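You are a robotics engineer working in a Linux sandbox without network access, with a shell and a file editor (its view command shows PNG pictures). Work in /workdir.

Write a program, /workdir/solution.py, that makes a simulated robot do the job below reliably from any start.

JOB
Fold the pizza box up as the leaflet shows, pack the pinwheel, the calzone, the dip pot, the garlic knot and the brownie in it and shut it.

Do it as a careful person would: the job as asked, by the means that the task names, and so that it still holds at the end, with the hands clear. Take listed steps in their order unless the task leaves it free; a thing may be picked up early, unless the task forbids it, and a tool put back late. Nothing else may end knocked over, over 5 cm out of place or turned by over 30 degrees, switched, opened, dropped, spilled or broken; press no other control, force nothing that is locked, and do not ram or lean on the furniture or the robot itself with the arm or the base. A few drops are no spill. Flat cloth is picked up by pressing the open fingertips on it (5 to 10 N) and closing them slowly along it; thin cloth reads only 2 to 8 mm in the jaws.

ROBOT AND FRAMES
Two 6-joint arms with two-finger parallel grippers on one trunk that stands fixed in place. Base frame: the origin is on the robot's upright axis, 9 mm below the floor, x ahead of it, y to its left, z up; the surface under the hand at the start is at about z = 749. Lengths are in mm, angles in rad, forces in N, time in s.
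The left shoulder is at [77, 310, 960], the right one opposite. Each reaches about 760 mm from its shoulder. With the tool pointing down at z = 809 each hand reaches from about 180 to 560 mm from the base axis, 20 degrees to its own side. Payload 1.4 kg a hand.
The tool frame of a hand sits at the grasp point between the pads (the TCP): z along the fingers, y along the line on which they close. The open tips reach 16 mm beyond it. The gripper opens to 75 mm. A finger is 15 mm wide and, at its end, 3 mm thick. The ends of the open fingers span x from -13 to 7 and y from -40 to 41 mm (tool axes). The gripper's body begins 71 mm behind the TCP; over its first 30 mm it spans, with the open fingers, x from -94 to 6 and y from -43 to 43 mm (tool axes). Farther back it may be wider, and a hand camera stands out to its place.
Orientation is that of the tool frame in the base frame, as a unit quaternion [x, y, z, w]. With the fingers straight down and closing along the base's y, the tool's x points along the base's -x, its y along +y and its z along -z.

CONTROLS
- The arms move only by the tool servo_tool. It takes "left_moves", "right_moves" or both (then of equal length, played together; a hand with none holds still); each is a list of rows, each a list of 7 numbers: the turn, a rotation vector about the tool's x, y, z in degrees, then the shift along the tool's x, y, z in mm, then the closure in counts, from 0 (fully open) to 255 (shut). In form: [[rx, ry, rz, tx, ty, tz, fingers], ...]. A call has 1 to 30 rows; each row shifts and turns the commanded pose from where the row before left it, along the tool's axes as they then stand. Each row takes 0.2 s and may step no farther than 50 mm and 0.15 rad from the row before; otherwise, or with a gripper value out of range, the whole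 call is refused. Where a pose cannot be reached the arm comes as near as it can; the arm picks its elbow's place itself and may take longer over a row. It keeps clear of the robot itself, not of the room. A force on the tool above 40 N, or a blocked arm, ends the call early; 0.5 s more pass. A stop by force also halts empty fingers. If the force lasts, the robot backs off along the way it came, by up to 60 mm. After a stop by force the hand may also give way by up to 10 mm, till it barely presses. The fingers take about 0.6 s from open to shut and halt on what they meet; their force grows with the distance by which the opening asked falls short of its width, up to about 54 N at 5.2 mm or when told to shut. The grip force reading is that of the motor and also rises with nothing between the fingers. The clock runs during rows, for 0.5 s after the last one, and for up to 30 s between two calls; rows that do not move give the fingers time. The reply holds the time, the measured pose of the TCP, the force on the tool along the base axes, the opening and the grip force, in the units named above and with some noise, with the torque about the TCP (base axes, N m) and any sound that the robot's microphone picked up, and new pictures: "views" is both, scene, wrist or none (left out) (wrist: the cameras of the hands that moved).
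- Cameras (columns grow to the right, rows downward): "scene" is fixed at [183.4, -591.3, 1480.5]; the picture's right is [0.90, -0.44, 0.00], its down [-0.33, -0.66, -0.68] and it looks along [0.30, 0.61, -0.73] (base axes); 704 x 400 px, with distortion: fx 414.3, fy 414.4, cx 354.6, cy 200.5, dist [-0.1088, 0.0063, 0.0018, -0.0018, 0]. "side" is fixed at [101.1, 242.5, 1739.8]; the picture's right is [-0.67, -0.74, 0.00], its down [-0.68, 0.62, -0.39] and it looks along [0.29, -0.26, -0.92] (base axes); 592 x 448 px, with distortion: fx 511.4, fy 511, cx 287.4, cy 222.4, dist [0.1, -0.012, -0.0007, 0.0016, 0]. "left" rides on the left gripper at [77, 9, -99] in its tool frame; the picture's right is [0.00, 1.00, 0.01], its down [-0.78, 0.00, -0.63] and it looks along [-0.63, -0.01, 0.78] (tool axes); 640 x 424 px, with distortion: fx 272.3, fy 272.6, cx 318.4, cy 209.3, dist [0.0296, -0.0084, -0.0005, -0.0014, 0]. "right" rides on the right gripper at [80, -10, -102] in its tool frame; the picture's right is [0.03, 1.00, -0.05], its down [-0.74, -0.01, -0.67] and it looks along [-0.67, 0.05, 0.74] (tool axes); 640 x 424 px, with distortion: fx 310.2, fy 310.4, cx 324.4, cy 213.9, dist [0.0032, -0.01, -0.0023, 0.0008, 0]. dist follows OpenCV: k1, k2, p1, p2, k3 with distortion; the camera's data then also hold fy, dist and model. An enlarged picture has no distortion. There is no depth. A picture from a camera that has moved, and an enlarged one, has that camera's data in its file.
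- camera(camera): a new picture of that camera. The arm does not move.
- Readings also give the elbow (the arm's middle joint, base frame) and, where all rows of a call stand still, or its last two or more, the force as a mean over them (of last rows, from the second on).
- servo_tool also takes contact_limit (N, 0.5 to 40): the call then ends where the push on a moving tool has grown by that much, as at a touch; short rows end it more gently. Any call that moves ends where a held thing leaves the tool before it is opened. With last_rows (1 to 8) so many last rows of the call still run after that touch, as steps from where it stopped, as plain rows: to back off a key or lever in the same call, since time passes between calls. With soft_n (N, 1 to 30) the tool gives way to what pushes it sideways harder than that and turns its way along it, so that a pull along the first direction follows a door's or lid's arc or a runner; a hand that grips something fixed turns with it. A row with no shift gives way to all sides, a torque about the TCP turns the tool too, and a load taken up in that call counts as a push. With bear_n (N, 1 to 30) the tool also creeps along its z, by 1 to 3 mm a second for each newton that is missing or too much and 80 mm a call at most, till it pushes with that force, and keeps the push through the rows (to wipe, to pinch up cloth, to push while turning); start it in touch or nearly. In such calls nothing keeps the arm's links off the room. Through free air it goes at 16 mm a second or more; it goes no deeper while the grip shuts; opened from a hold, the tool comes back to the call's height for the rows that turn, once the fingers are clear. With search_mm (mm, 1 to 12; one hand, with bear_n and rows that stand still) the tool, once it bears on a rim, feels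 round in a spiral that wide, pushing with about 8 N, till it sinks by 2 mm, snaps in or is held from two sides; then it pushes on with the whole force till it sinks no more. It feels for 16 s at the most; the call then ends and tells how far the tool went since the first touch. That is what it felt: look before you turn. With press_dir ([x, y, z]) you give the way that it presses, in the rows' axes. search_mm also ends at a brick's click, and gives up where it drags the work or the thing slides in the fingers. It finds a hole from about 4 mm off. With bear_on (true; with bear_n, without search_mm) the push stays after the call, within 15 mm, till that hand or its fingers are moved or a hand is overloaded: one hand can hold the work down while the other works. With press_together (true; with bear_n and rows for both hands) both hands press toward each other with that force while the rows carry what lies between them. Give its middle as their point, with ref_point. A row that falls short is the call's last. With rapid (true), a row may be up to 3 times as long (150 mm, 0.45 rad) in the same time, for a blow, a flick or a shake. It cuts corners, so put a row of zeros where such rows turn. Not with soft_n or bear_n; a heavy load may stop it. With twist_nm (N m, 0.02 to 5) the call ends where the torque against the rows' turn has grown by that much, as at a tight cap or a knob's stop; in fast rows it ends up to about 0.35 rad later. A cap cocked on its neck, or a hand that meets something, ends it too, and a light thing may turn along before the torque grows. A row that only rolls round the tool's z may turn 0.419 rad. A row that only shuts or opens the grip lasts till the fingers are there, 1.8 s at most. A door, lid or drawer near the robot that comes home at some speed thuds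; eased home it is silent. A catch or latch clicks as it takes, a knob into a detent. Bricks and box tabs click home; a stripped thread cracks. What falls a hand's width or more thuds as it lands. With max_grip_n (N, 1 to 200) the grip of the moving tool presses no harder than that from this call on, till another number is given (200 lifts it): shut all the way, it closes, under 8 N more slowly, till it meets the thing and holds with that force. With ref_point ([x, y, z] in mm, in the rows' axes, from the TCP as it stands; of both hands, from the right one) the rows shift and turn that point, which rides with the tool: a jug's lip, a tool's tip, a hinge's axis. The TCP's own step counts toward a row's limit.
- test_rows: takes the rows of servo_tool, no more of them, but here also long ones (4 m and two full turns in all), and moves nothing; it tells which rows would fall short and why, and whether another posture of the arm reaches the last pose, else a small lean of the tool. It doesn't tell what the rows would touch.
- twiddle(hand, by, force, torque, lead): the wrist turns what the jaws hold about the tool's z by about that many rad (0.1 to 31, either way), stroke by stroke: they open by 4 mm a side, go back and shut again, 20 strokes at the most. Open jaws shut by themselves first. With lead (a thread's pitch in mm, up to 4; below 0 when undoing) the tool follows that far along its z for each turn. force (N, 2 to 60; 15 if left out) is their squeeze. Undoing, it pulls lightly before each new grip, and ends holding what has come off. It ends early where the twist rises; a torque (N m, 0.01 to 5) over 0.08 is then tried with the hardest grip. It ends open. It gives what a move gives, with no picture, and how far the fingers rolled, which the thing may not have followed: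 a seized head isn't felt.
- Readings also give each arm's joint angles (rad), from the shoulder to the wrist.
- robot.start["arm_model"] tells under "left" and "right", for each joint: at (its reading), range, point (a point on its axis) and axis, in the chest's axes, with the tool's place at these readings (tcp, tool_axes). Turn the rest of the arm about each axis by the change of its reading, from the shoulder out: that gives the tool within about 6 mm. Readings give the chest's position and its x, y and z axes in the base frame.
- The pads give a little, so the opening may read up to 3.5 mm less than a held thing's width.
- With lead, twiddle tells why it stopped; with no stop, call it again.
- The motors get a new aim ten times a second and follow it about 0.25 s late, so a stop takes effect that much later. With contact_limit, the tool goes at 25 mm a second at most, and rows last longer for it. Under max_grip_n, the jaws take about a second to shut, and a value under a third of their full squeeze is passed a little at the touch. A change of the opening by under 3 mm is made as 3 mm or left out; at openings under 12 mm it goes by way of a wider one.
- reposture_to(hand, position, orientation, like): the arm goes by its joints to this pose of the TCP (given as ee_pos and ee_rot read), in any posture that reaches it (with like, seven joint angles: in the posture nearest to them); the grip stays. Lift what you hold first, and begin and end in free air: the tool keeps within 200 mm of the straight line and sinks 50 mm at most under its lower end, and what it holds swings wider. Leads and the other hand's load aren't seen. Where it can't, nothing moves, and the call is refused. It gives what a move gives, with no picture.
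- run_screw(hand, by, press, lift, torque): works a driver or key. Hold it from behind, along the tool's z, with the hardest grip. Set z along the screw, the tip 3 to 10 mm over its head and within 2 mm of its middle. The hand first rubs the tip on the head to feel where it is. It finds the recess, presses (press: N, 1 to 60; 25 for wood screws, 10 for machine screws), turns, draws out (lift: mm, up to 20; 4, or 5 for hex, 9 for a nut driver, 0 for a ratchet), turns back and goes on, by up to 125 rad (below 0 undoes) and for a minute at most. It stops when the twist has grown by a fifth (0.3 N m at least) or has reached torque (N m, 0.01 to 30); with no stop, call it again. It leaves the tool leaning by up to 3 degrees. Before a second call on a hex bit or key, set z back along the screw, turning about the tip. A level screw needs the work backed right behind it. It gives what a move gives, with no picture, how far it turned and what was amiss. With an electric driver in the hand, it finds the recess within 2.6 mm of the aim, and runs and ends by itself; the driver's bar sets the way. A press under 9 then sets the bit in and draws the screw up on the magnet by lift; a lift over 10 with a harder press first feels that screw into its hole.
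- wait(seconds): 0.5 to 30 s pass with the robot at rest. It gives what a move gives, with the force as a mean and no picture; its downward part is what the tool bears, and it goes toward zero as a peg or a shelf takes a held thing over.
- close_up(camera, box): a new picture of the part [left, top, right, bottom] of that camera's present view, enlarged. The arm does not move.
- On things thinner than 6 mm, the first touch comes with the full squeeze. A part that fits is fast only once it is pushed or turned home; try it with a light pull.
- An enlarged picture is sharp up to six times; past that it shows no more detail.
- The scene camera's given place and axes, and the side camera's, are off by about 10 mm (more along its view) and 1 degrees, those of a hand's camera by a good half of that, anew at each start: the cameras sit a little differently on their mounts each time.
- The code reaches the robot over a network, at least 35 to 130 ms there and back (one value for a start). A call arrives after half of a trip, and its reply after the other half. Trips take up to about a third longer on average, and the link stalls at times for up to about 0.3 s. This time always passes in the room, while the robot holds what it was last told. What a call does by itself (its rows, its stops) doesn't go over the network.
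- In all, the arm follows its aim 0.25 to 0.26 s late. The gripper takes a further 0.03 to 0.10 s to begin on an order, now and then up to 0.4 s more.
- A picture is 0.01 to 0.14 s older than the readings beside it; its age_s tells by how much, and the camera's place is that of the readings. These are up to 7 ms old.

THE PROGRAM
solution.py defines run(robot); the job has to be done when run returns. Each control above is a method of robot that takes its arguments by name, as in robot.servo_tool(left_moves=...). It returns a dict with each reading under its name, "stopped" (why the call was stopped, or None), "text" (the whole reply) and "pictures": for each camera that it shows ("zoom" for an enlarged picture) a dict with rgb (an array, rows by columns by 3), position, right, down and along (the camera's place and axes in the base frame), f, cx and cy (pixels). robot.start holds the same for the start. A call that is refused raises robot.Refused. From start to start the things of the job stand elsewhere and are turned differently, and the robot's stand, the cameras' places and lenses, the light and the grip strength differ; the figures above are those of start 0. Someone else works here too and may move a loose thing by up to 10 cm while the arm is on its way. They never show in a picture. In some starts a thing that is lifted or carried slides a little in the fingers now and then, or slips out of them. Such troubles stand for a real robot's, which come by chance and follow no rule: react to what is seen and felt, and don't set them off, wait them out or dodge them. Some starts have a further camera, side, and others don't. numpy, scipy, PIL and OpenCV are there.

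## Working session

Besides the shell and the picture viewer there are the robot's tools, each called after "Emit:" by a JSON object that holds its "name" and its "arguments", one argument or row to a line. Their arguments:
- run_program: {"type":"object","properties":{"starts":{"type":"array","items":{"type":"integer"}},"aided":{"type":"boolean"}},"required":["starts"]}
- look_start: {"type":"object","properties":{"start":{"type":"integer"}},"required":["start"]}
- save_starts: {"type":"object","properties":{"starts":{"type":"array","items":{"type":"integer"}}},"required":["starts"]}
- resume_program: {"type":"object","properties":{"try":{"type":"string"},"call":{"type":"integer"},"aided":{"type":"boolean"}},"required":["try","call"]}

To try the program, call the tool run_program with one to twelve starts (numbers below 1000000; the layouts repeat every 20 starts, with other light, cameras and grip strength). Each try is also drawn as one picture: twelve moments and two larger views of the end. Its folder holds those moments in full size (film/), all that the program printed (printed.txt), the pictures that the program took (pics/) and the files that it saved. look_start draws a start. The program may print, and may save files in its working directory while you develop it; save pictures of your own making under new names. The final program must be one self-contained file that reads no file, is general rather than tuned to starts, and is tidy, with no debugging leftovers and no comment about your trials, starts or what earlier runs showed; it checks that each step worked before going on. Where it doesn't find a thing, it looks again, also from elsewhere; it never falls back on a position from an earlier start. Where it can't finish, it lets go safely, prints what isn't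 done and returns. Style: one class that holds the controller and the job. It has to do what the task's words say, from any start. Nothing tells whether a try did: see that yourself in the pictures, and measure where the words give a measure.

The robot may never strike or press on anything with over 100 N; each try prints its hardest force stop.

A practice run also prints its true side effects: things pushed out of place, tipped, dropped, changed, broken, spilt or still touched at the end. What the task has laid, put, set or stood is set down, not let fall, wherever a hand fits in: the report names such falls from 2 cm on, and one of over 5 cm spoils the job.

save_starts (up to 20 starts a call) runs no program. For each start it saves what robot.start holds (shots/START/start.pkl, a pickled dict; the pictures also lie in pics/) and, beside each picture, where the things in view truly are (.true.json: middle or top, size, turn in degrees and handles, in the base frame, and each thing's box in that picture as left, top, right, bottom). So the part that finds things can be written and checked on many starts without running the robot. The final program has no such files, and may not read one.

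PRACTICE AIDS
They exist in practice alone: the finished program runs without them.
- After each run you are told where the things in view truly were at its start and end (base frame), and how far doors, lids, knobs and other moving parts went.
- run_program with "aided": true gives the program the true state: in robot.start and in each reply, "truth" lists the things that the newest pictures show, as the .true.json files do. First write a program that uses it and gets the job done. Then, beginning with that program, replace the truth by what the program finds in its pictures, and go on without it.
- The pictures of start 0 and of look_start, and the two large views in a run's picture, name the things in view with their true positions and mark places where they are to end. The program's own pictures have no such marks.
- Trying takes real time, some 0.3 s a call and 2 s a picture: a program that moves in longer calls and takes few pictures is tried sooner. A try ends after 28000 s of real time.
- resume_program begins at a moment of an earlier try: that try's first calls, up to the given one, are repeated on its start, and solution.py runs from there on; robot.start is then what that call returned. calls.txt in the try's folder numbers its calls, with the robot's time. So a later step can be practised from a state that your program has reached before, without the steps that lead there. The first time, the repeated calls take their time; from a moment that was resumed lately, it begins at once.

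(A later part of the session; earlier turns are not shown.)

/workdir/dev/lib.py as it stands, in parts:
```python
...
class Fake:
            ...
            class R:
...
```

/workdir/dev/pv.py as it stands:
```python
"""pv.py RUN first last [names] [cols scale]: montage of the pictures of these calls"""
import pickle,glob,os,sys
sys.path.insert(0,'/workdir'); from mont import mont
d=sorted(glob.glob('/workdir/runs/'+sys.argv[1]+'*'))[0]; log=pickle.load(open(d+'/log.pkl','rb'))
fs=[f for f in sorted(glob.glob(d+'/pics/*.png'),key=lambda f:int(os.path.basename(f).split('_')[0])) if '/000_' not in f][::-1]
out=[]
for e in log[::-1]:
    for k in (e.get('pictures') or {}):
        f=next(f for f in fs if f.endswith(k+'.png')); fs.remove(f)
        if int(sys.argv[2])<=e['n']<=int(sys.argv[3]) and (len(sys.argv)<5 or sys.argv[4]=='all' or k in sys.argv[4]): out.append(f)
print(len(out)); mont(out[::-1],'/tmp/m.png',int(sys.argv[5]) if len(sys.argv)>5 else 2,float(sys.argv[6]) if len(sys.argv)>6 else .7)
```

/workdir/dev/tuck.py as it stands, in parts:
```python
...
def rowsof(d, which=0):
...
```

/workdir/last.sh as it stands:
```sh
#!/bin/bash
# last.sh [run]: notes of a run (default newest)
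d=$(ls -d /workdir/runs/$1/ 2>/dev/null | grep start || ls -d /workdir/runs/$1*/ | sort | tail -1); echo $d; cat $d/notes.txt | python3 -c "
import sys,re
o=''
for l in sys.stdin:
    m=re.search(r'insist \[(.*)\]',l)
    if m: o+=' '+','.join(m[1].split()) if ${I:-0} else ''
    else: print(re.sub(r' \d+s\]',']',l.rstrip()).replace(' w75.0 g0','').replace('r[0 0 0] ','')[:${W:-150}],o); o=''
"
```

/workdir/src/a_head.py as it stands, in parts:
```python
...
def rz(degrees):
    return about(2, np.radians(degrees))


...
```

```bash
cd /workdir; cat > dev/tuck2.py <<'E'
import sys; __name__='x'
exec(open('/workdir/dev/tuck.py').read())
for d in sorted(sum([glob.glob('/workdir/runs/'+a+'*') for a in sys.argv[1:]],[])):
  if not os.path.exists(d+'/log.pkl'): continue
  for w in range(8):
    try: R=list(rowsof(d,w))
    except Exception as ex: print(d,ex); break
    if not R: break
    print(d[-11:],w,'flap',*['%.0f'%r[5]['flap'] for r in R[:16]],'| boxy',*['%.0f'%r[3][1] for r in R[4:12:2]],'| Ry',*['%.0f'%r[1][1] for r in R[6:11:2]],'| end bw %.0f lid %.0f fl %.0f'%tuple(R[-1][5][k] for k in('back wall','lid','flap')),'tilt %.0f'%max(r[8] for r in R))
E
python3 dev/tuck2.py 067 068 069 070
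```

```text
/068_start0 0 flap 55 61 61 62 70 77 81 115 123 121 116 110 92 89 86 86 | boxy 2 5 5 4 | Ry -82 -67 -70 | end bw 88 lid 94 fl 86 tilt 0
/068_start1 0 flap 60 58 52 52 52 52 52 52 52 52 52 52 52 52 52 52 | boxy -101 -101 -101 -101 | Ry 27 35 35 | end bw 25 lid 52 fl 58 tilt 0
/068_start1 1 flap 61 58 56 56 56 56 56 56 56 56 56 56 56 56 56 56 | boxy -99 -99 -99 -99 | Ry 33 42 42 | end bw 31 lid 52 fl 58 tilt 0
/068_start1 2 flap 58 75 75 80 85 94 100 112 114 117 128 125 122 112 107 105 | boxy -20 -17 -17 -22 | Ry -53 -46 -39 | end bw 33 lid 63 fl 72 tilt 0
068_start10 0 flap 56 62 62 66 72 80 93 95 113 114 112 98 91 88 85 85 | boxy 3 5 5 5 | Ry -75 -69 -70 | end bw 88 lid 94 fl 85 tilt 0
068_start12 0 flap 55 60 60 66 76 79 103 119 119 119 117 109 94 92 86 86 | boxy 0 4 4 4 | Ry -72 -69 -70 | end bw 17 lid 94 fl 86 tilt 0
068_start13 0 flap 56 58 58 63 66 77 82 84 122 119 112 104 89 88 86 86 | boxy 1 7 7 4 | Ry -80 -65 -70 | end bw 88 lid 94 fl 86 tilt 0
/068_start2 0 flap 57 57 57 64 76 81 92 122 123 123 122 113 109 94 92 89 | boxy -0 4 3 1 | Ry -77 -67 -67 | end bw 22 lid 92 fl 88 tilt 0
/068_start3 0 flap 56 60 60 66 75 80 84 113 118 117 116 109 94 93 88 86 | boxy 2 6 4 4 | Ry -80 -67 -70 | end bw 88 lid 94 fl 86 tilt 0
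/068_start4 0 flap 56 58 58 67 74 80 87 113 114 113 111 102 90 89 86 86 | boxy 3 6 6 6 | Ry -80 -72 -74 | end bw 23 lid 94 fl 86 tilt 0
/068_start6 0 flap 56 58 58 65 69 75 80 83 100 117 112 97 93 92 88 88 | boxy 4 8 8 7 | Ry -82 -73 -72 | end bw 90 lid 92 fl 88 tilt 0
069_start11 0 flap 57 61 61 68 74 80 83 84 85 85 86 129 123 114 108 106 | boxy 1 4 4 5 | Ry -80 -78 -78 | end bw 24 lid 87 fl 90 tilt 0
070_start21 0 flap 57 62 62 67 77 85 99 112 124 129 137 135 131 127 133 137 | boxy 1 5 6 4 | Ry -73 -62 -56 | end bw 22 lid 55 fl 83 tilt 1
070_start25 0 flap 56 62 62 69 74 82 100 110 110 111 111 100 92 89 86 86 | boxy 3 4 3 3 | Ry -75 -71 -72 | end bw 88 lid 94 fl 86 tilt 0
070_start27 0 flap 56 62 62 68 78 83 87 105 123 122 118 112 94 92 88 88 | boxy 2 2 1 1 | Ry -78 -65 -67 | end bw 90 lid 92 fl 57 tilt 0
070_start28 0 flap 56 58 58 70 78 81 100 121 118 118 115 108 92 88 86 86 | boxy 1 6 3 3 | Ry -73 -68 -69 | end bw 88 lid 94 fl 56 tilt 0
070_start29 0 flap 56 61 61 68 75 80 87 125 122 120 115 108 90 90 88 86 | boxy 2 7 2 -3 | Ry -79 -66 -70 | end bw 25 lid 94 fl 86 tilt 0
070_start31 0 flap 57 62 62 71 72 78 88 109 111 112 115 111 94 92 89 88 | boxy 2 5 5 6 | Ry -78 -68 -69 | end bw 22 lid 92 fl 88 tilt 1
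070_start34 0 flap 56 58 59 62 70 76 82 107 115 111 108 96 93 88 86 86 | boxy 1 7 7 5 | Ry -81 -70 -74 | end bw 88 lid 94 fl 86 tilt 0
070_start35 0 flap 57 59 59 62 72 79 82 110 124 126 126 98 95 92 89 88 | boxy 1 7 7 -5 | Ry -81 -65 -64 | end bw 23 lid 92 fl 88 tilt 0
070_start37 0 flap 57 61 61 67 77 80 93 110 113 114 116 110 94 92 88 88 | boxy 0 4 4 4 | Ry -75 -69 -70 | end bw 21 lid 92 fl 88 tilt 0
070_start39 0 flap 56 60 60 68 72 76 82 84 84 84 85 83 47 25 5 4 | boxy 1 8 8 8 | Ry -80 -78 -78 | end bw 23 lid 54 fl 22 tilt 0
```

```bash
cd /workdir && cat > dev/tuck3.py <<'E'
import sys; __name__='x'
exec(open('/workdir/dev/tuck.py').read())
for d in sorted(sum([glob.glob('/workdir/runs/'+a+'*') for a in sys.argv[1:]],[])):
    R=list(rowsof(d,0))
    if not R: continue
    P=np.array([rz(r[4])@r[2]+r[3] for r in R]); P-=P[2]
    print(d[-7:],'at %.0f %.0f'%(R[0][5]['x'],R[0][5]['y']),'Lx',*['%.0f'%p[0] for p in P[3:20]],'| Ly',*['%.0f'%p[1] for p in P[3:20]],'| Lz',*['%.0f'%p[2] for p in P[3:20:2]])
E
python3 dev/tuck3.py 070
```

```text
start21 at 329 -240 Lx -1 -2 -3 -8 -11 -5 -10 1 -6 -10 6 -6 -6 -9 2 -2 -2 | Ly 1 4 5 10 13 11 15 5 -2 4 9 9 6 8 -2 -1 -1 | Lz 1 0 -16 -29 -20 -4 -19 -1 -13
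start25 at 366 -138 Lx -0 -1 -1 -2 -2 -1 -1 -1 -0 4 -2 -4 2 2 3 3 2 | Ly 1 3 4 3 2 1 1 1 -1 -8 -3 0 3 2 2 1 1 | Lz 0 -0 -0 -0 -1 -8 -2 -2 -1
start27 at 387 -112 Lx -1 -1 -2 -2 -3 -1 -1 -1 2 5 -4 2 2 3 3 3 3 | Ly 2 4 3 3 4 1 1 1 -4 -12 1 -0 -0 1 1 1 1 | Lz 0 0 0 0 -0 1 4 4 4
start28 at 364 -150 Lx 0 -0 -2 -2 -1 -1 -1 -1 1 4 -4 2 2 2 2 2 2 | Ly 1 3 7 8 3 2 2 2 -3 -11 -3 0 1 1 1 1 1 | Lz -0 -1 -1 -1 -1 -0 2 2 2
start29 at 357 -145 Lx 0 -1 -2 -3 -2 0 2 3 4 -2 -1 -5 2 2 2 2 2 | Ly 0 3 7 8 3 1 -2 -4 -9 -6 -6 -0 -0 -0 -0 -0 -0 | Lz 0 -1 -0 -1 -2 -4 1 1 1
start31 at 367 -207 Lx -0 -1 -2 -3 -3 -5 -6 -4 -7 -0 -0 -0 -0 -0 -0 -0 -0 | Ly -1 0 4 5 5 7 6 6 7 -2 -2 -2 -2 -2 -2 -2 -2 | Lz 2 1 1 -8 -26 -17 -17 -17 -17
start34 at 298 -40 Lx 1 2 2 2 2 2 2 1 -1 0 -3 3 -5 5 -3 2 2 | Ly -1 -1 1 4 4 1 1 -0 -4 -9 2 -2 3 -3 2 -0 0 | Lz 1 0 -0 -0 -1 -5 -5 -4 -0
start35 at 345 -164 Lx -0 -0 -0 -1 -2 -1 3 3 0 -6 -2 5 -4 4 -4 3 -2 | Ly -1 -0 1 7 8 5 -1 -8 -12 -5 4 -2 4 -3 3 -3 1 | Lz 1 0 -1 -1 -2 -1 -1 -1 -0
start37 at 363 -129 Lx 1 0 -1 -2 -2 -2 -3 -2 2 8 -3 -2 -3 -3 -3 -3 -3 | Ly -0 1 4 5 3 2 2 2 -4 -14 -0 -0 0 0 1 1 1 | Lz 0 -0 -0 0 -1 -2 -3 -3 -3
start39 at 379 -120 Lx -0 0 -0 -0 -0 -1 -1 -1 -1 -1 -1 -1 -1 -1 -1 -1 -1 | Ly -1 0 3 6 8 8 9 9 9 4 4 4 4 4 4 4 4 | Lz 0 -0 -1 -1 -1 -0 -1 -1 -1
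```

```bash
cd /workdir && W=150 ./last.sh 070_start39 2>/dev/null| sed -n '/MARK to shut/,$p' | grep -v -E "fits|unclear|confirm|w8\.|w5[56]|w39" | sed -n '24,400p' | awk '/margins|move/{c++; if(c>0) next} {print}' | cut -c1-130 | head -70; cat runs/070_start39/printed.txt
```

```text
[1662] seen [-0.2  0.7  0.3] | 
[1695] seen [-1.   1.1 -0.1] | 
[1726] seen [-1.5  1.2 -0.2] | 
[1757] seen [-1.3  1.1 -0.2] | 
[1757] TROUBLE there is no room to work on the box 
[1775] seen [-1.3  0.7 -0.1] | 
[1775] MARK raised 
[1775] first flap 20.5 100 
[1808] seen [-1.9  0.5 -0.1] | 
[1818] SHORT right hand would fall short: row 1, 5, 6 (row 1: the arm would meet the other arm; short by 12.0 mm and 0.035  [ 28  
[1819] SHORT right hand would fall short: row 1, 5, 6 (row 1: the arm would meet the other arm; short by 11.0 mm and 0.035  [ 27  
[1820] SHORT right hand would fall short: row 6 (row 6: the arm would meet the other arm; short by 7.0 mm and 0.0 rad; no c [ 27  
[1821] SHORT right hand would fall short: row 6 (row 6: the arm would meet the other arm; short by 7.0 mm and 0.0 rad; no c [ 26  
[1822] SHORT right hand would fall short: row 6 (row 6: the arm would meet the other arm; short by 4.0 mm and 0.0 rad; no c [ 25  
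[1827] SHORT right hand would fall short: row 1, 2 (row 1: the arm would meet the other arm; short by 9.0 mm and 0.052 rad; [ 27  
[1828] SHORT right hand would fall short: row 1, 2 (row 1: the arm would meet the other arm; short by 7.0 mm and 0.052 rad; [ 26  
[1829] SHORT right hand would fall short: row 1, 2 (row 1: the arm would meet the other arm; short by 7.0 mm and 0.052 rad; [ 25  
[1830] SHORT right hand would fall short: row 1, 2 (row 1: the arm would meet the other arm; short by 8.0 mm and 0.035 rad; [ 24  
[1831] SHORT right hand would fall short: row 1, 2 (row 1: the arm would meet the other arm; short by 7.0 mm and 0.035 rad; [ 24  
[1832] SHORT right hand would fall short: row 2 (row 2: the arm would meet the other arm; short by 8.0 mm and 0.017 rad; no [ 24  
[1832] TROUBLE the arm would meet the other arm 
[1852] seen [-1.6  1.4 -0.3] | 
[1852] AGAIN flap 20.5 100 
[1860] SHORT right hand would fall short: row 6 (row 6: the arm would meet the other arm; short by 7.0 mm and 0.0 rad; no c [ 26  
[1861] SHORT right hand would fall short: row 6 (row 6: the arm would meet the other arm; short by 6.0 mm and 0.0 rad; no c [ 25  
[1862] SHORT right hand would fall short: row 6 (row 6: the arm would meet the other arm; short by 4.0 mm and 0.0 rad; no c [ 25  
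[1867] SHORT right hand would fall short: row 1 (row 1: the arm would meet the other arm; short by 5.0 mm and 0.087 rad; no [ 26  
[1868] SHORT right hand would fall short: row 1 (row 1: the arm would meet the other arm; short by 7.0 mm and 0.087 rad; no [ 26  
[1869] SHORT right hand would fall short: row 1 (row 1: the arm would meet the other arm; short by 10.0 mm and 0.087 rad; n [ 25  
[1870] SHORT right hand would fall short: row 1 (row 1: the arm would meet the other arm; short by 13.0 mm and 0.087 rad; n [ 24  
[1871] SHORT right hand would fall short: row 1 (row 1: the arm would meet the other arm; short by 14.0 mm and 0.07 rad; no [ 23  
[1872] SHORT right hand would fall short: row 1 (row 1: the arm would meet the other arm; short by 11.0 mm and 0.052 rad; n [ 22  
[1872] TROUBLE the arm would meet the other arm 
[1892] seen [-1.6  0.6 -0.2] | lid=52 
[1892] AGAIN flap 21.0 100 
[1900] SHORT right hand would fall short: row 6 (row 6: the arm would meet the other arm; short by 6.0 mm and 0.0 rad; no c [ 25  
[1901] SHORT right hand would fall short: row 6 (row 6: the arm would meet the other arm; short by 4.0 mm and 0.0 rad; no c [ 25  
[1906] SHORT right hand would fall short: row 1 (row 1: the arm would meet the other arm; short by 5.0 mm and 0.07 rad; no  [ 25  
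[1907] SHORT right hand would fall short: row 1 (row 1: the arm would meet the other arm; short by 7.0 mm and 0.07 rad; no  [ 25  
[1908] SHORT right hand would fall short: row 1 (row 1: the arm would meet the other arm; short by 10.0 mm and 0.07 rad; no [ 24  
[1909] SHORT right hand would fall short: row 1 (row 1: the arm would meet the other arm; short by 13.0 mm and 0.07 rad; no [ 23  
[1910] SHORT right hand would fall short: row 1 (row 1: the arm would meet the other arm; short by 17.0 mm and 0.07 rad; no [ 22  
[1911] SHORT right hand would fall short: row 1 (row 1: the arm would meet the other arm; short by 21.0 mm and 0.07 rad; an [ 21  
[1911] TROUBLE the arm would meet the other arm 
[1929] seen [-1.7  0.5 -0.3] | 
[1929] AGAIN flap 24.5 100 
[1937] SHORT right hand would fall short: row 1, 5, 6 (row 1: the arm would meet the other arm; short by 6.0 mm and 0.017 r [ 24  
[1938] SHORT right hand would fall short: row 5, 6 (row 5: the arm would meet the other arm; short by 6.0 mm and 0.0 rad; n [ 24  
[1939] SHORT right hand would fall short: row 5, 6 (row 5: the arm would meet the other arm; short by 5.0 mm and 0.0 rad; n [ 23  
[1940] SHORT right hand would fall short: row 6 (row 6: the arm would meet the other arm; short by 15.0 mm and 0.0 rad; no  [ 22  
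[1941] SHORT right hand would fall short: row 6 (row 6: the arm would meet the other arm; short by 15.0 mm and 0.0 rad; no  [ 21  
[1942] SHORT right hand would fall short: row 6 (row 6: the arm would meet the other arm; short by 17.0 mm and 0.0 rad; no  [ 21  
[1942] TROUBLE the arm would meet the other arm 
[1949] SHORT right hand would fall short: row 1, 3 (row 1: the arm would meet the other arm; short by 10.0 mm and 0.052 rad [ 24  
[1951] !! ['right hand out of reach, approached as far as the arm can: row 3 (row 3: the arm would meet the other arm; s 
[1962] seen [-1.7  0.5 -0.2] | 
[1962] AGAIN flap 22.5 100 
[1968] SHORT right hand would fall short: row 6 (row 6: the arm would meet the other arm; short by 6.0 mm and 0.0 rad; no c [ 25  
[1969] SHORT right hand would fall short: row 6 (row 6: the arm would meet the other arm; short by 6.0 mm and 0.0 rad; no c [ 24  
[1970] SHORT right hand would fall short: row 6 (row 6: the arm would meet the other arm; short by 3.0 mm and 0.0 rad; no c [ 23  
[1975] SHORT right hand would fall short: row 1 (row 1: the arm would meet the other arm; short by 4.0 mm and 0.07 rad; no  [ 25  
[1976] SHORT right hand would fall short: row 1 (row 1: the arm would meet the other arm; short by 5.0 mm and 0.07 rad; no  [ 24  
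[1977] SHORT right hand would fall short: row 1 (row 1: the arm would meet the other arm; short by 8.0 mm and 0.07 rad; no  [ 23  
[1978] SHORT right hand would fall short: row 1 (row 1: the arm would meet the other arm; short by 11.0 mm and 0.07 rad; no [ 22  
[1979] SHORT right hand would fall short: row 1 (row 1: the arm would meet the other arm; short by 12.0 mm and 0.052 rad; n [ 21  
[1980] SHORT right hand would fall short: row 1 (row 1: the arm would meet the other arm; short by 9.0 mm and 0.035 rad; no [ 21  
[1980] TROUBLE the arm would meet the other arm 
[1998] seen [-1.4  1.1 -0.3] | 
[1998] AGAIN flap 20.5 100 
[2029] seen [-1.8  1.2 -0. ] | 
Could not shut the box: the lid does not stay shut
The box is folded, packed and shut.
```

```bash
cd /workdir && cat src/f_track.py; grep -n -B12 -A6 "TROUBLE" runs/070_start37/notes.txt | grep -v insist | cut -c1-140 | tail -40
```

```text
    # ------------------------------------------------------------------ tracking the box

    @staticmethod
    def unhidden(view):
        """An image that is 1 where no arm is in the way."""
        mask = np.zeros(view["rgb"].shape[:2], np.float32)
        mask[3:-3, 3:-3] = 1
        for ball in view["arms"]:
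            ray = ball[:3] - view["position"]
            if ray @ view["axes"][:, 2] > ball[3] + 20:
                rim = ball[:3] + ball[3] * unit(np.cross(ray, ring(1, 0) @ view["axes"].T))
                pixels, inside = project(view, rim)
                if inside.any():
                    cv2.fillConvexPoly(mask, np.int32(pixels), 0)
        return cv2.erode(mask, np.ones((5, 5)))

    def with_edges(self, view, place):
        """The view with maps of its edges, spread by 5 mm and by 1.3 mm at the distance of place."""
        scale = view["f"] / np.linalg.norm(place - view["position"])
        flutes = cv2.getStructuringElement(cv2.MORPH_ELLIPSE, (2 * int(2.3 * scale + 0.5) + 1,) * 2)
        light = cv2.morphologyEx(view["rgb"].min(2) + np.float32(30), cv2.MORPH_OPEN, flutes)
        light = cv2.GaussianBlur(light, (0, 0), max(0.9 * scale, 0.9))
        slope = np.dstack([cv2.Sobel(light, -1, 1 - k, k) for k in (0, 1)])
        slope -= cv2.GaussianBlur(slope, (0, 0), 4 * max(scale, 1))
        mask = view["free"]
        strength = np.linalg.norm(slope, axis=2) / cv2.dilate(light, np.ones((7, 7))) * max(scale, 1)
        strength = np.clip(2 * strength - 0.4, 0, 1) * mask
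        strength *= cv2.Canny(*cv2.split(np.int16(10 * slope)), 50, 50, L2gradient=True) > 0
        edges, on = np.zeros((*mask.shape, 4), np.float32), strength > 0
        edges[on] = harmonics(-slope[on]) * strength[on, None]
        return {**view, "edges": [np.dstack([cv2.GaussianBlur(edges, (0, 0), s) * np.float32(2.5 * s), mask])
                                  for s in (5 * scale, max(1.3 * scale, 1))]}

    @staticmethod
    def box_match(views, fine, box, panels=PANELS, shifts=NONE[None]):
        """For shapes of the box, each with shifts: how much of the panels' outline (mm) shows, and how much should."""
        turns, origins = mid_planes(box)
        angles = np.stack([np.broadcast_to(box[name], len(turns)) for name in PANELS], 1)
        every = 2 if fine or len(panels) < 2 else 4
        use = np.nonzero(np.isin(OUTLINES[2], [list(PANELS).index(name) for name in panels]))[0][::every]
        use = use[(OUTLINES[3][use] < 0) | (angles.max(0)[np.maximum(OUTLINES[2], OUTLINES[3])[use]] > 50)]
        flat, normals, owners, beyond = (column[use] for column in OUTLINES)
        faces, outward = turns[..., 2][:, owners], apply(turns[:, owners], normals)
        points = apply(turns[:, owners], flat * [1, 1, 0]) + origins[:, owners] + outward * (beyond >= 0)[:, None]
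        tangents = np.cross(faces, outward)
        bent = (angles[:, np.maximum(owners, beyond)] > 50) & (points[..., 2] > box["z"] + 9)
        shown, due = 0.0, 0.0
        for view in views:
            rays, hidden = unit(view["position"] - points), covered(view["position"], points, turns, origins)
            length = 3 * every * ~hidden * np.sqrt(1.001 - np.sum(tangents * rays, -1) ** 2)
            cut = (beyond < 0) & (np.sum(outward * rays, -1) > 0.2)
            for side in (1, -1):
                brinks, facing_eye = points + 1.5 * side * faces, side * np.sum(faces * rays, -1) > 0
                on_top = side * faces[..., 2] > 0.5
                weights = length * np.where(beyond < 0, facing_eye | cut & (brinks[..., 2] > box["z"] + 9), 0.6 * bent * facing_eye * (side < 0))
                along = project(view, brinks + side * tangents)[0] - project(view, brinks)[0]
                pattern = np.float32(harmonics(along[..., ::-1] * [-1, 1]))
                pattern[..., :2] *= (cut | on_top)[..., None]
                found = pick(view["edges"][fine], project(view, brinks[:, None] + shifts[:, None])[0])
                shown += np.sum(np.minimum(np.einsum("hspk,hpk->hsp", found[..., :4], pattern) / 2, 1) * weights[:, None], -1)
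                due += np.sum(found[..., 4] * (weights * (0.4 + 0.6 * (cut | on_top)))[:, None], -1)
        return shown, due

    def fit_place(self, views, fine, box, reach, step):
        """The box shifted by up to reach, and turned, to where it matches best."""
        shifts, yaws = lattice(reach, step), box["yaw"] + np.arange(-reach, reach + 0.01, step) / 3.5
        scores = np.concatenate([self.box_match(views, fine, {**box, "yaw": some}, PANELS, shifts)[0]
                                 for some in np.array_split(yaws, 1 + len(yaws) * len(shifts) // 2000)])
        turn, best = np.unravel_index(scores.argmax(), scores.shape)
        return {**box, "x": box["x"] + shifts[best, 0], "y": box["y"] + shifts[best, 1], "yaw": yaws[turn]}

    def fit_folds(self, views, fine, box, choices):
        """The box with those of the choices of angles, for a panel and perhaps its child, that match best."""
        possible = np.all([angles > (-50 if "ear" in name else -2 if PANELS[name][0] == "base" else -14)
                           for name, angles in choices.items()], 0)
        choices = {name: np.r_[box[name], angles[possible]] for name, angles in choices.items()}
        shown, due = self.box_match(views, fine, {**box, **choices}, family(next(iter(choices))))
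        change = sum(np.abs(angles - box[name]) for name, angles in choices.items())
        best = np.argmax((shown - 0.2 * due)[:, 0] - np.minimum(change / 2, 15))
        return {**box, **{name: angles[best] for name, angles in choices.items()}}

    def aligned(self, view, box):
        """A hand's view with its camera shifted a little, so that the box matches best."""
        shifts = lattice(3.5 * (view["name"] in SIDE), 0.7) @ view["axes"].T
        shown = self.box_match([view], True, box, PANELS, shifts)[0][0]
        return {**view, "position": view["position"] - shifts[np.argmax(shown - 5 * np.sum(shifts ** 2, 1))]}

    def fit_box(self, views, box, reach):
        """The place and shape near those of box that match the views best, and how much outline shows and should."""
        box = self.fit_place(views, False, box, reach, 6)
        box = self.fit_place(views, True, box, 6, 1.5)
        free = [name for name in family("base")[1:] if not (name in LOCKED and locked(box))]
        for size in (2.0, 1.0, 0.5):
            steps, sharp = size * np.arange(-6, 7), [self.aligned(view, box) for view in views]
            for name in free if box["lid"] < 70 else ("back wall", "lid"):
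                child = {"back wall": "lid", "front wall": "wall top"}.get(name)
                if size > 1:
                    box = self.fit_folds(sharp, not child and name != "lid", box, {name: np.arange(-50, 103, 2.0)})
                if child:
                    swing, kink = np.array(list(product(steps / 3, steps[::2]))).T
                    box = self.fit_folds(sharp, True, box, {name: box[name] + swing + kink, child: box[child] - 1.4 * kink})
                else:
                    box = self.fit_folds(sharp, True, box, {name: box[name] + steps})
            box = self.fit_place(sharp + [view for view in views if view["name"] in self.fixed], True, box, 1.5 * size, size / 2)
        return box, *(length.item() for length in self.box_match(sharp, True, box))

    def track_box(self, views, reach):
        """Set the box to the best fit that its guessed shapes lead to; tell what of it does not show as it should."""
        views = [self.with_edges(view, self.at(0, 50, 20)) for view in views]
        sure = LOCKED if self.heard.count("click") > 1 else {}
        shapes = {tuple({**self.box, **guess, **sure}.items()) for guess in [{}, *self.guesses]}
        fits = [self.fit_box(views, dict(shape), reach) for shape in sorted(shapes)]
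        box, shown, due = max(fits, key=lambda fit: fit[1] - 0.3 * fit[2])
        rivals = [fit[0] for fit in fits if fit[1] - 0.3 * fit[2] > shown - 0.3 * due - 50]
        box.update(LOCKED if locked(box) else {})
        self.note("  fits", [(int(fit[1] - 0.3 * fit[2]), int(100 * fit[1] / (fit[2] + 1))) for fit in fits])
        if shown < 0.3 * due + 200:
            return ["base"]
        changed = [name for name in PANELS if abs(box[name] - self.box[name]) > 12 or any(name in guess for guess in self.guesses)]
        self.box, matches = box, {name: self.box_match(views, True, box, family(name)) for name in changed}
        return [name for name, (shown, due) in matches.items()
                if (shown < 0.2 * due + 40 or any(abs(rival[name] - box[name]) > 20 for rival in rivals))
                and not (name in LOCKED and locked(box) or box["lid"] > 70 and name != "lid")]
15-[109 152s] R [114 -84 3] e[-3 -4 0] r[0 0 -1] w74.9 g0 |
16-[111 158s] R w67.3 g19 |
17-[113 158s] !! stopped in row 6 (left hand): the force on the tool passed its limit at 40 N (the readings are from after the 
18:[113 160s] TROUBLE stopped in row 6 (left hand): the force on the tool passed its limit at 40 N (the readings are from after the stop); t
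19-[131 172s]   fits [[2443, 75], [2443, 75]]
20-[131 172s] seen [-0.1  0.1 -0.1] |
21-[131 172s] AGAIN far side 3.00 10.0
22-[131 172s] margins [2.00, 25]
23-[136 177s]   confirm 2224 3075 2224
24-[138 181s] L [1 94 7] e[1 6 0] r[1 0 0] w74.5 g0 | fs=4
25-[140 183s] R [116 -79 4] e[-4 1 1] r[0 1 0] w74.9 g0 |
26-[142 185s] R [116 -79 3] e[-1 1 1] r[0 0 0] w74.9 g0 |
27-[144 191s] R w65.2 g19 |
28-[146 191s] !! stopped in row 4 (left hand): the force on the tool passed its limit at 40 N (the readings are from after the 
29:[146 192s] TROUBLE stopped in row 4 (left hand): the force on the tool passed its limit at 40 N (the readings are from after the stop); t
30-[164 207s]   fits [[2868, 77], [2868, 77]]
31-[164 207s] seen [ 0.2 -0.2 -0.1] | Y=-90
32-[164 207s] AGAIN far side 4.50 20.0
33-[164 207s] margins [0.21, 25]
34-[169 214s]   confirm 2245 3076 2245
35-[171 218s] L [-3 92 6] e[-3 4 -1] r[0 0 0] w74.5 g0 |
--
355-[835 826s] R [6 -100 33] e[6 -2 11] r[-1 -1 0] w8.6 g51 | iw=100 X=461 Y=-150 YAW=24 TILT=2
356-[837 828s] R [4 -98 97] e[4 0 0] r[0 -1 0] w39.6 g0 | iw=99 TILT=5
357-[847 839s]   fits [[-599, 20]]
358-[847 839s] seen [-6.9  1.9  0.3] |
359-[847 839s]   unclear [base]
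360-[855 847s]   fits [[-1108, 22]]
361-[855 847s] seen [-7.2  2.2  0.2] |
362-[855 847s]   unclear [base]
363-[863 880s]   fits [[-1346, 23]]
364-[863 880s] seen [-6.1 -0.8 -0.3] | bw=30
365-[863 880s]   unclear [base]
366:[863 880s] TROUBLE the box is not in view
367-[881 921s]   fits [[-246, 26], [-220, 26]]
368-[881 921s] seen [-5.9 -0.8 -0.3] |
369-[881 921s]   unclear [base]
370-[889 932s]   fits [[-826, 24], [-524, 26]]
371-[889 932s] seen [-6.9  1.9  0.3] |
372-[889 932s]   unclear [base]
```

```bash
cd /workdir && sed -n 325,400p runs/070_start37/notes.txt | cut -c1-140 | grep -v -E "unclear"; cat src/e_vision.py | sed -n 40,129p
```

```text
[775 751s] seen [ 0.3  1.3 -0. ] |
[775 751s] MARK far back ear
[775 751s] MARK near back ear
[775 751s] first back wall 0.00 90
[775 751s] margins [-34.8, 8.25]
[780 756s]   confirm 1579 3335 1579
[782 760s] R [-2 -97 21] e[-2 1 -1] r[0 1 0] w55.4 g0 |
[784 761s] R w8.6 g51 | iw=100
[786 762s] R [-1 -97 21] e[-1 1 -1] r[0 0 0] w8.6 g51 |
[788 764s] L [-31 374 26] e[-1 0 0] r[0 1 0] w74.9 g0 |
[790 766s] R [-2 -99 27] e[-2 -1 -5] r[-1 1 0] w8.6 g51 | lid=-2 X=402 TILT=8
[792 768s] L [-29 326 65] e[1 3 -2] r[0 0 0] w74.9 g0 | lid=1
[794 770s] R [0 -101 20] e[0 -3 -2] r[0 1 0] w8.6 g51 | lid=8 X=404 Y=-130 TILT=0
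[796 773s] L [-28 221 230] e[2 4 -3] r[0 -1 0] w74.9 g0 | lid=14 flap=2
[800 781s] L [-28 -7 243] e[2 4 -2] r[1 0 0] w40.0 g0 | lid=26
[802 785s] L [-26 312 268] e[4 -1 2] r[0 -1 1] w40.0 g0 |
[804 786s] R [1 -100 24] e[1 -2 2] r[0 0 0] w8.6 g51 | X=406 YAW=1
[806 788s] R [4 -98 97] e[4 0 0] r[0 -1 0] w39.6 g0 | iw=98 lid=9 X=404
[814 794s]   fits [[1484, 54], [1469, 53]]
[814 794s] seen [ 0.2  1.2 -0.1] |
[814 794s] MARK raised
[814 794s] first near wing 2.50 157
[814 794s] margins [-113.7, -58.1, -11.1, -151.9]
[814 794s] move [ 406.9 -131.2  743.4    2.1] by [ 48.3 -20.9   0.   21.8] 19.9 [35.9]
[821 815s]   confirm 854 2151 854
[823 818s] R [-1 -98 21] e[-1 0 -1] r[0 1 0] w55.4 g0 |
[825 820s] R w8.6 g50 |
[829 823s]    insist [-3 -2 -2  0]
[831 824s]    insist [-4 -1 -1  0]
[833 825s]    insist [-4 -1 -1  0]
[835 826s] R [6 -100 33] e[6 -2 11] r[-1 -1 0] w8.6 g51 | iw=100 X=461 Y=-150 YAW=24 TILT=2
[837 828s] R [4 -98 97] e[4 0 0] r[0 -1 0] w39.6 g0 | iw=99 TILT=5
[847 839s]   fits [[-599, 20]]
[847 839s] seen [-6.9  1.9  0.3] |
[855 847s]   fits [[-1108, 22]]
[855 847s] seen [-7.2  2.2  0.2] |
[863 880s]   fits [[-1346, 23]]
[863 880s] seen [-6.1 -0.8 -0.3] | bw=30
[863 880s] TROUBLE the box is not in view
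[881 921s]   fits [[-246, 26], [-220, 26]]
[881 921s] seen [-5.9 -0.8 -0.3] |
[889 932s]   fits [[-826, 24], [-524, 26]]
[889 932s] seen [-6.9  1.9  0.3] |
[897 967s]   fits [[-917, 25], [-963, 25]]
[897 967s] seen [-6.9  1.9  0.3] |
[915 1008s]   fits [[264, 33], [-294, 25]]
[915 1008s] seen [0.7 4.7 0.8] |
[915 1008s] MARK raised
[915 1008s] first near wing -0.50 157
[915 1008s] margins [-35.3, -46.1, -46.3, -19.0]
[915 1008s] move [ 462.7 -148.9  743.4   24.5] by [   7.  -210.3    0.   -18.6] 20.2 [30.5]
[922 1026s]   confirm 659 2450 654
[924 1033s] R [-1 -97 21] e[-1 1 -1] r[0 0 0] w55.4 g0 |
[926 1034s] R w8.6 g51 | wt=82 X=458 Y=-147 TILT=1
[930 1040s]    insist [-1  2 -1  0]
[932 1041s]    insist [2 0 1 0]
[934 1042s]    insist [ 0  1 -1  0]
[936 1043s] R [3 -101 25] e[3 -3 3] r[-1 -1 0] w8.6 g51 | X=466 Y=-361 YAW=5
[938 1045s] R [0 -97 96] e[0 1 -1] r[0 0 0] w39.6 g0 | iw=97
[946 1053s]   fits [[1852, 58]]
[946 1053s] seen [ 3.1  2.7 -0.1] | lid=7
[946 1053s] margins [24.9, -21.4, -35.3, -24.1]
[953 1067s]   confirm 1369 2969 1369
[955 1070s] R [-3 -99 20] e[-3 -1 -2] r[0 0 0] w55.4 g0 |
[957 1072s] R w8.6 g52 | iw=98
[959 1073s] R [-1 -98 20] e[-1 0 -2] r[0 0 0] w8.6 g51 |
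[961 1075s] L [-117 275 110] e[3 3 -2] r[0 0 0] w74.9 g0 |
[963 1077s] L w2.2 g51 |
[967 1088s] L [-69 251 140] e[-2 2 0] r[0 -3 -3] w2.2 g51 | lid=9 nw=153 flap=-15 Y=-363
[969 1091s] L [-91 241 152] e[1 2 0] r[0 1 1] w2.2 g51 | lid=8 nw=91 flap=-4
        pixels, inside = project(view, points)
        hidden = covered(view["position"], points.reshape(-1, 3), *mid_planes(self.box)).reshape(inside.shape)
        return pixels, inside & ~hidden & (pick(view["free"], pixels) > 0)

    def bare_table(self, view, grid):
        """For points on the table: from 0 where a view shows card or metal to 1 for wood, and a weight."""
        rgb = cv2.GaussianBlur(view["rgb"].astype(np.float32), (0, 0), 1.0)
        warmth = np.log((rgb[..., 0] + 25) / (rgb[..., 2] + 25))

        def typical(offset):
            pixels, seen = self.in_sight(view, folded(self.box, EDGE_POINTS + offset * EDGE_NORMALS))
            return np.median(sample(warmth, pixels[seen])) if seen.sum() > 30 else 0.0

        card = typical(-12)
        contrast = max(typical(12) - card, 0.001)
        pixels, seen = self.in_sight(view, grid)
        return np.clip((sample(warmth, pixels) - card) / (0.8 * contrast), 0, 1), seen * contrast ** 2

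    def map_table(self, views):
        """Find the tray, the leaflet that stands behind it, and the table's edge."""
        cell = 3.0
        grid = np.moveaxis(np.mgrid[300:900:cell, -600:600:cell, 0:1], 0, -1)[:, :, 0] + self.box["z"] * UP
        plans, weights = np.swapaxes([self.bare_table(view, grid + 3 * UP) for view in views], 0, 1)
        wood = (np.sum(plans * weights, 0) + 0.002) / (np.sum(weights, 0) + 0.003)
        frames, spots = panel_frames(self.box), np.dstack([grid, np.full(wood.shape, 3.0)])
        wood[np.min([panel_gaps(spots, frames, name) for name in PANELS], 0) < 0] = 1
        wood = cv2.GaussianBlur(np.float32(wood), (0, 0), 1.0)

        def step(points, normal):
            inner, outer = (sample(wood.T, (points + side * normal - grid[0, 0]) / cell) for side in (-5, 5))
            return np.mean(outer - inner, -1)

        best, rim = (-np.inf,), np.moveaxis(np.mgrid[-180:181:cell, -270:271:cell, 0:1], 0, -1)[:, :, 0]
        for yaw in np.arange(-36, 36.1, 1.0):
            out = np.max(np.abs(rim @ rz(yaw))[..., :2] - [46, 210], -1)
            pattern = (out > 0) * (out < 15) * 1.0 - (out < 0) * (out > -18)
            _, score, _, (j, i) = cv2.minMaxLoc(cv2.filter2D(wood - 1, -1, np.float32(pattern)))
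            best = max(best, (score, yaw, i, j))
        axes, middle, half = rz(best[1]), grid[best[2:]].copy(), np.array([46.0, 210.0, 30.0])
        for k, reach in ((1, 60), (0, 15)):
            line = np.linspace(-0.8, 0.8, 25)[:, None] * half[1 - k] * axes[:, 1 - k]
            sizes = half[k] + np.arange(-reach, reach + 1)
            low, high = (sizes[step(middle + line + sizes[:, None, None] * way, way).argmax()]
                         for way in (-axes[:, k], axes[:, k]))
            middle, half[k] = middle + (high - low) / 2 * axes[:, k], (high + low) / 2
        self.blocks.update({"tray": (middle, axes, half - [0, 0, 16]), "food": (middle, axes, half - [10, 10, 0])})
        self.table_edge = (axes[:, 0], np.min(folded(self.box) @ axes[:, 0]))
        line = np.linspace(-220, 220, 45)[:, None] * ALONG
        foot, turn = max(((middle + (half[0] + gap) * axes[:, 0], rz(best[1] + yaw))
                          for gap in range(8, 120, 3) for yaw in range(-20, 21)),
                         key=lambda edge: step(edge[0] + line @ edge[1].T, -edge[1][:, 0]))
        self.blocks["leaflet"] = (foot + turn @ ry(14) @ [100, 0, 0], turn @ ry(14), np.array([100.0, 330.0, 380.0]))
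        self.keep("wood", wood)
        self.note("tray", middle, best[1], half, "leaflet", (foot - middle) @ axes[:, 0] - half[0])

    def survey_table(self):
        """Learn how white card looks in each camera, and where the tray and the food are."""
        strip = np.array([self.at(x, y, 5) for x in (110, 230, 330) for y in range(-200, 401, 100)])
        views = [self.look(name) for name in self.fixed] + self.look_around(strip, 380)
        for view in views:
            pixels, seen = self.in_sight(view, folded(self.box, EDGE_POINTS - 12 * EDGE_NORMALS))
            if seen.sum() > 50:
                self.white[view["name"]] = np.median(pick(view["rgb"], pixels[seen]), 0)
        self.map_table(views[:-len(self.fixed)])
        self.search_food(views[len(self.fixed):])

    def confirm_box(self):
        """Check from where the hands are that the box still stands where it was seen."""
        views = [self.with_edges(self.look(name), self.at(0, 50, 0)) for name in (*SIDE, "scene")]
        shown, due = self.box_match(views, True, self.fit_place(views, True, self.box, 7.5, 1.5))
        other = self.fit_place(views, True, self.fit_place(views, False, self.box, 42 if shown > 0.3 * due else 105, 7), 6, 1.5)
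        self.note("  confirm", int(shown.item()), int(due.item()), int(self.box_match(views, True, other)[0].item()))
        if self.box_match(views, True, other)[0] > 1.2 * shown + 150:
            self.box = other
            raise Trouble("the box has been moved")

    def observe(self, *guesses):
        """Measure where the box stands and how far each panel is folded; look again if part of it does not show."""
        self.guesses, views, unclear = guesses or self.guesses, [], []
        for _ in range(3):
            points = np.concatenate([folded({**self.box, **guess})[::24] for guess in [{}, *self.guesses]])
            views += self.look_around(points, 450 if "base" in unclear else 370)
            unclear = self.track_box(views, 120 if "base" in unclear else 42)
            if not unclear:
                break
            self.note("  unclear", unclear)
        if "base" in unclear:
            raise Trouble("the box is not in view")
        self.guesses = ()
        return views
```

```bash
cd /workdir && python3 dev/pv.py 070_start37 840 856 all 3 0.7
```

```text
8
```

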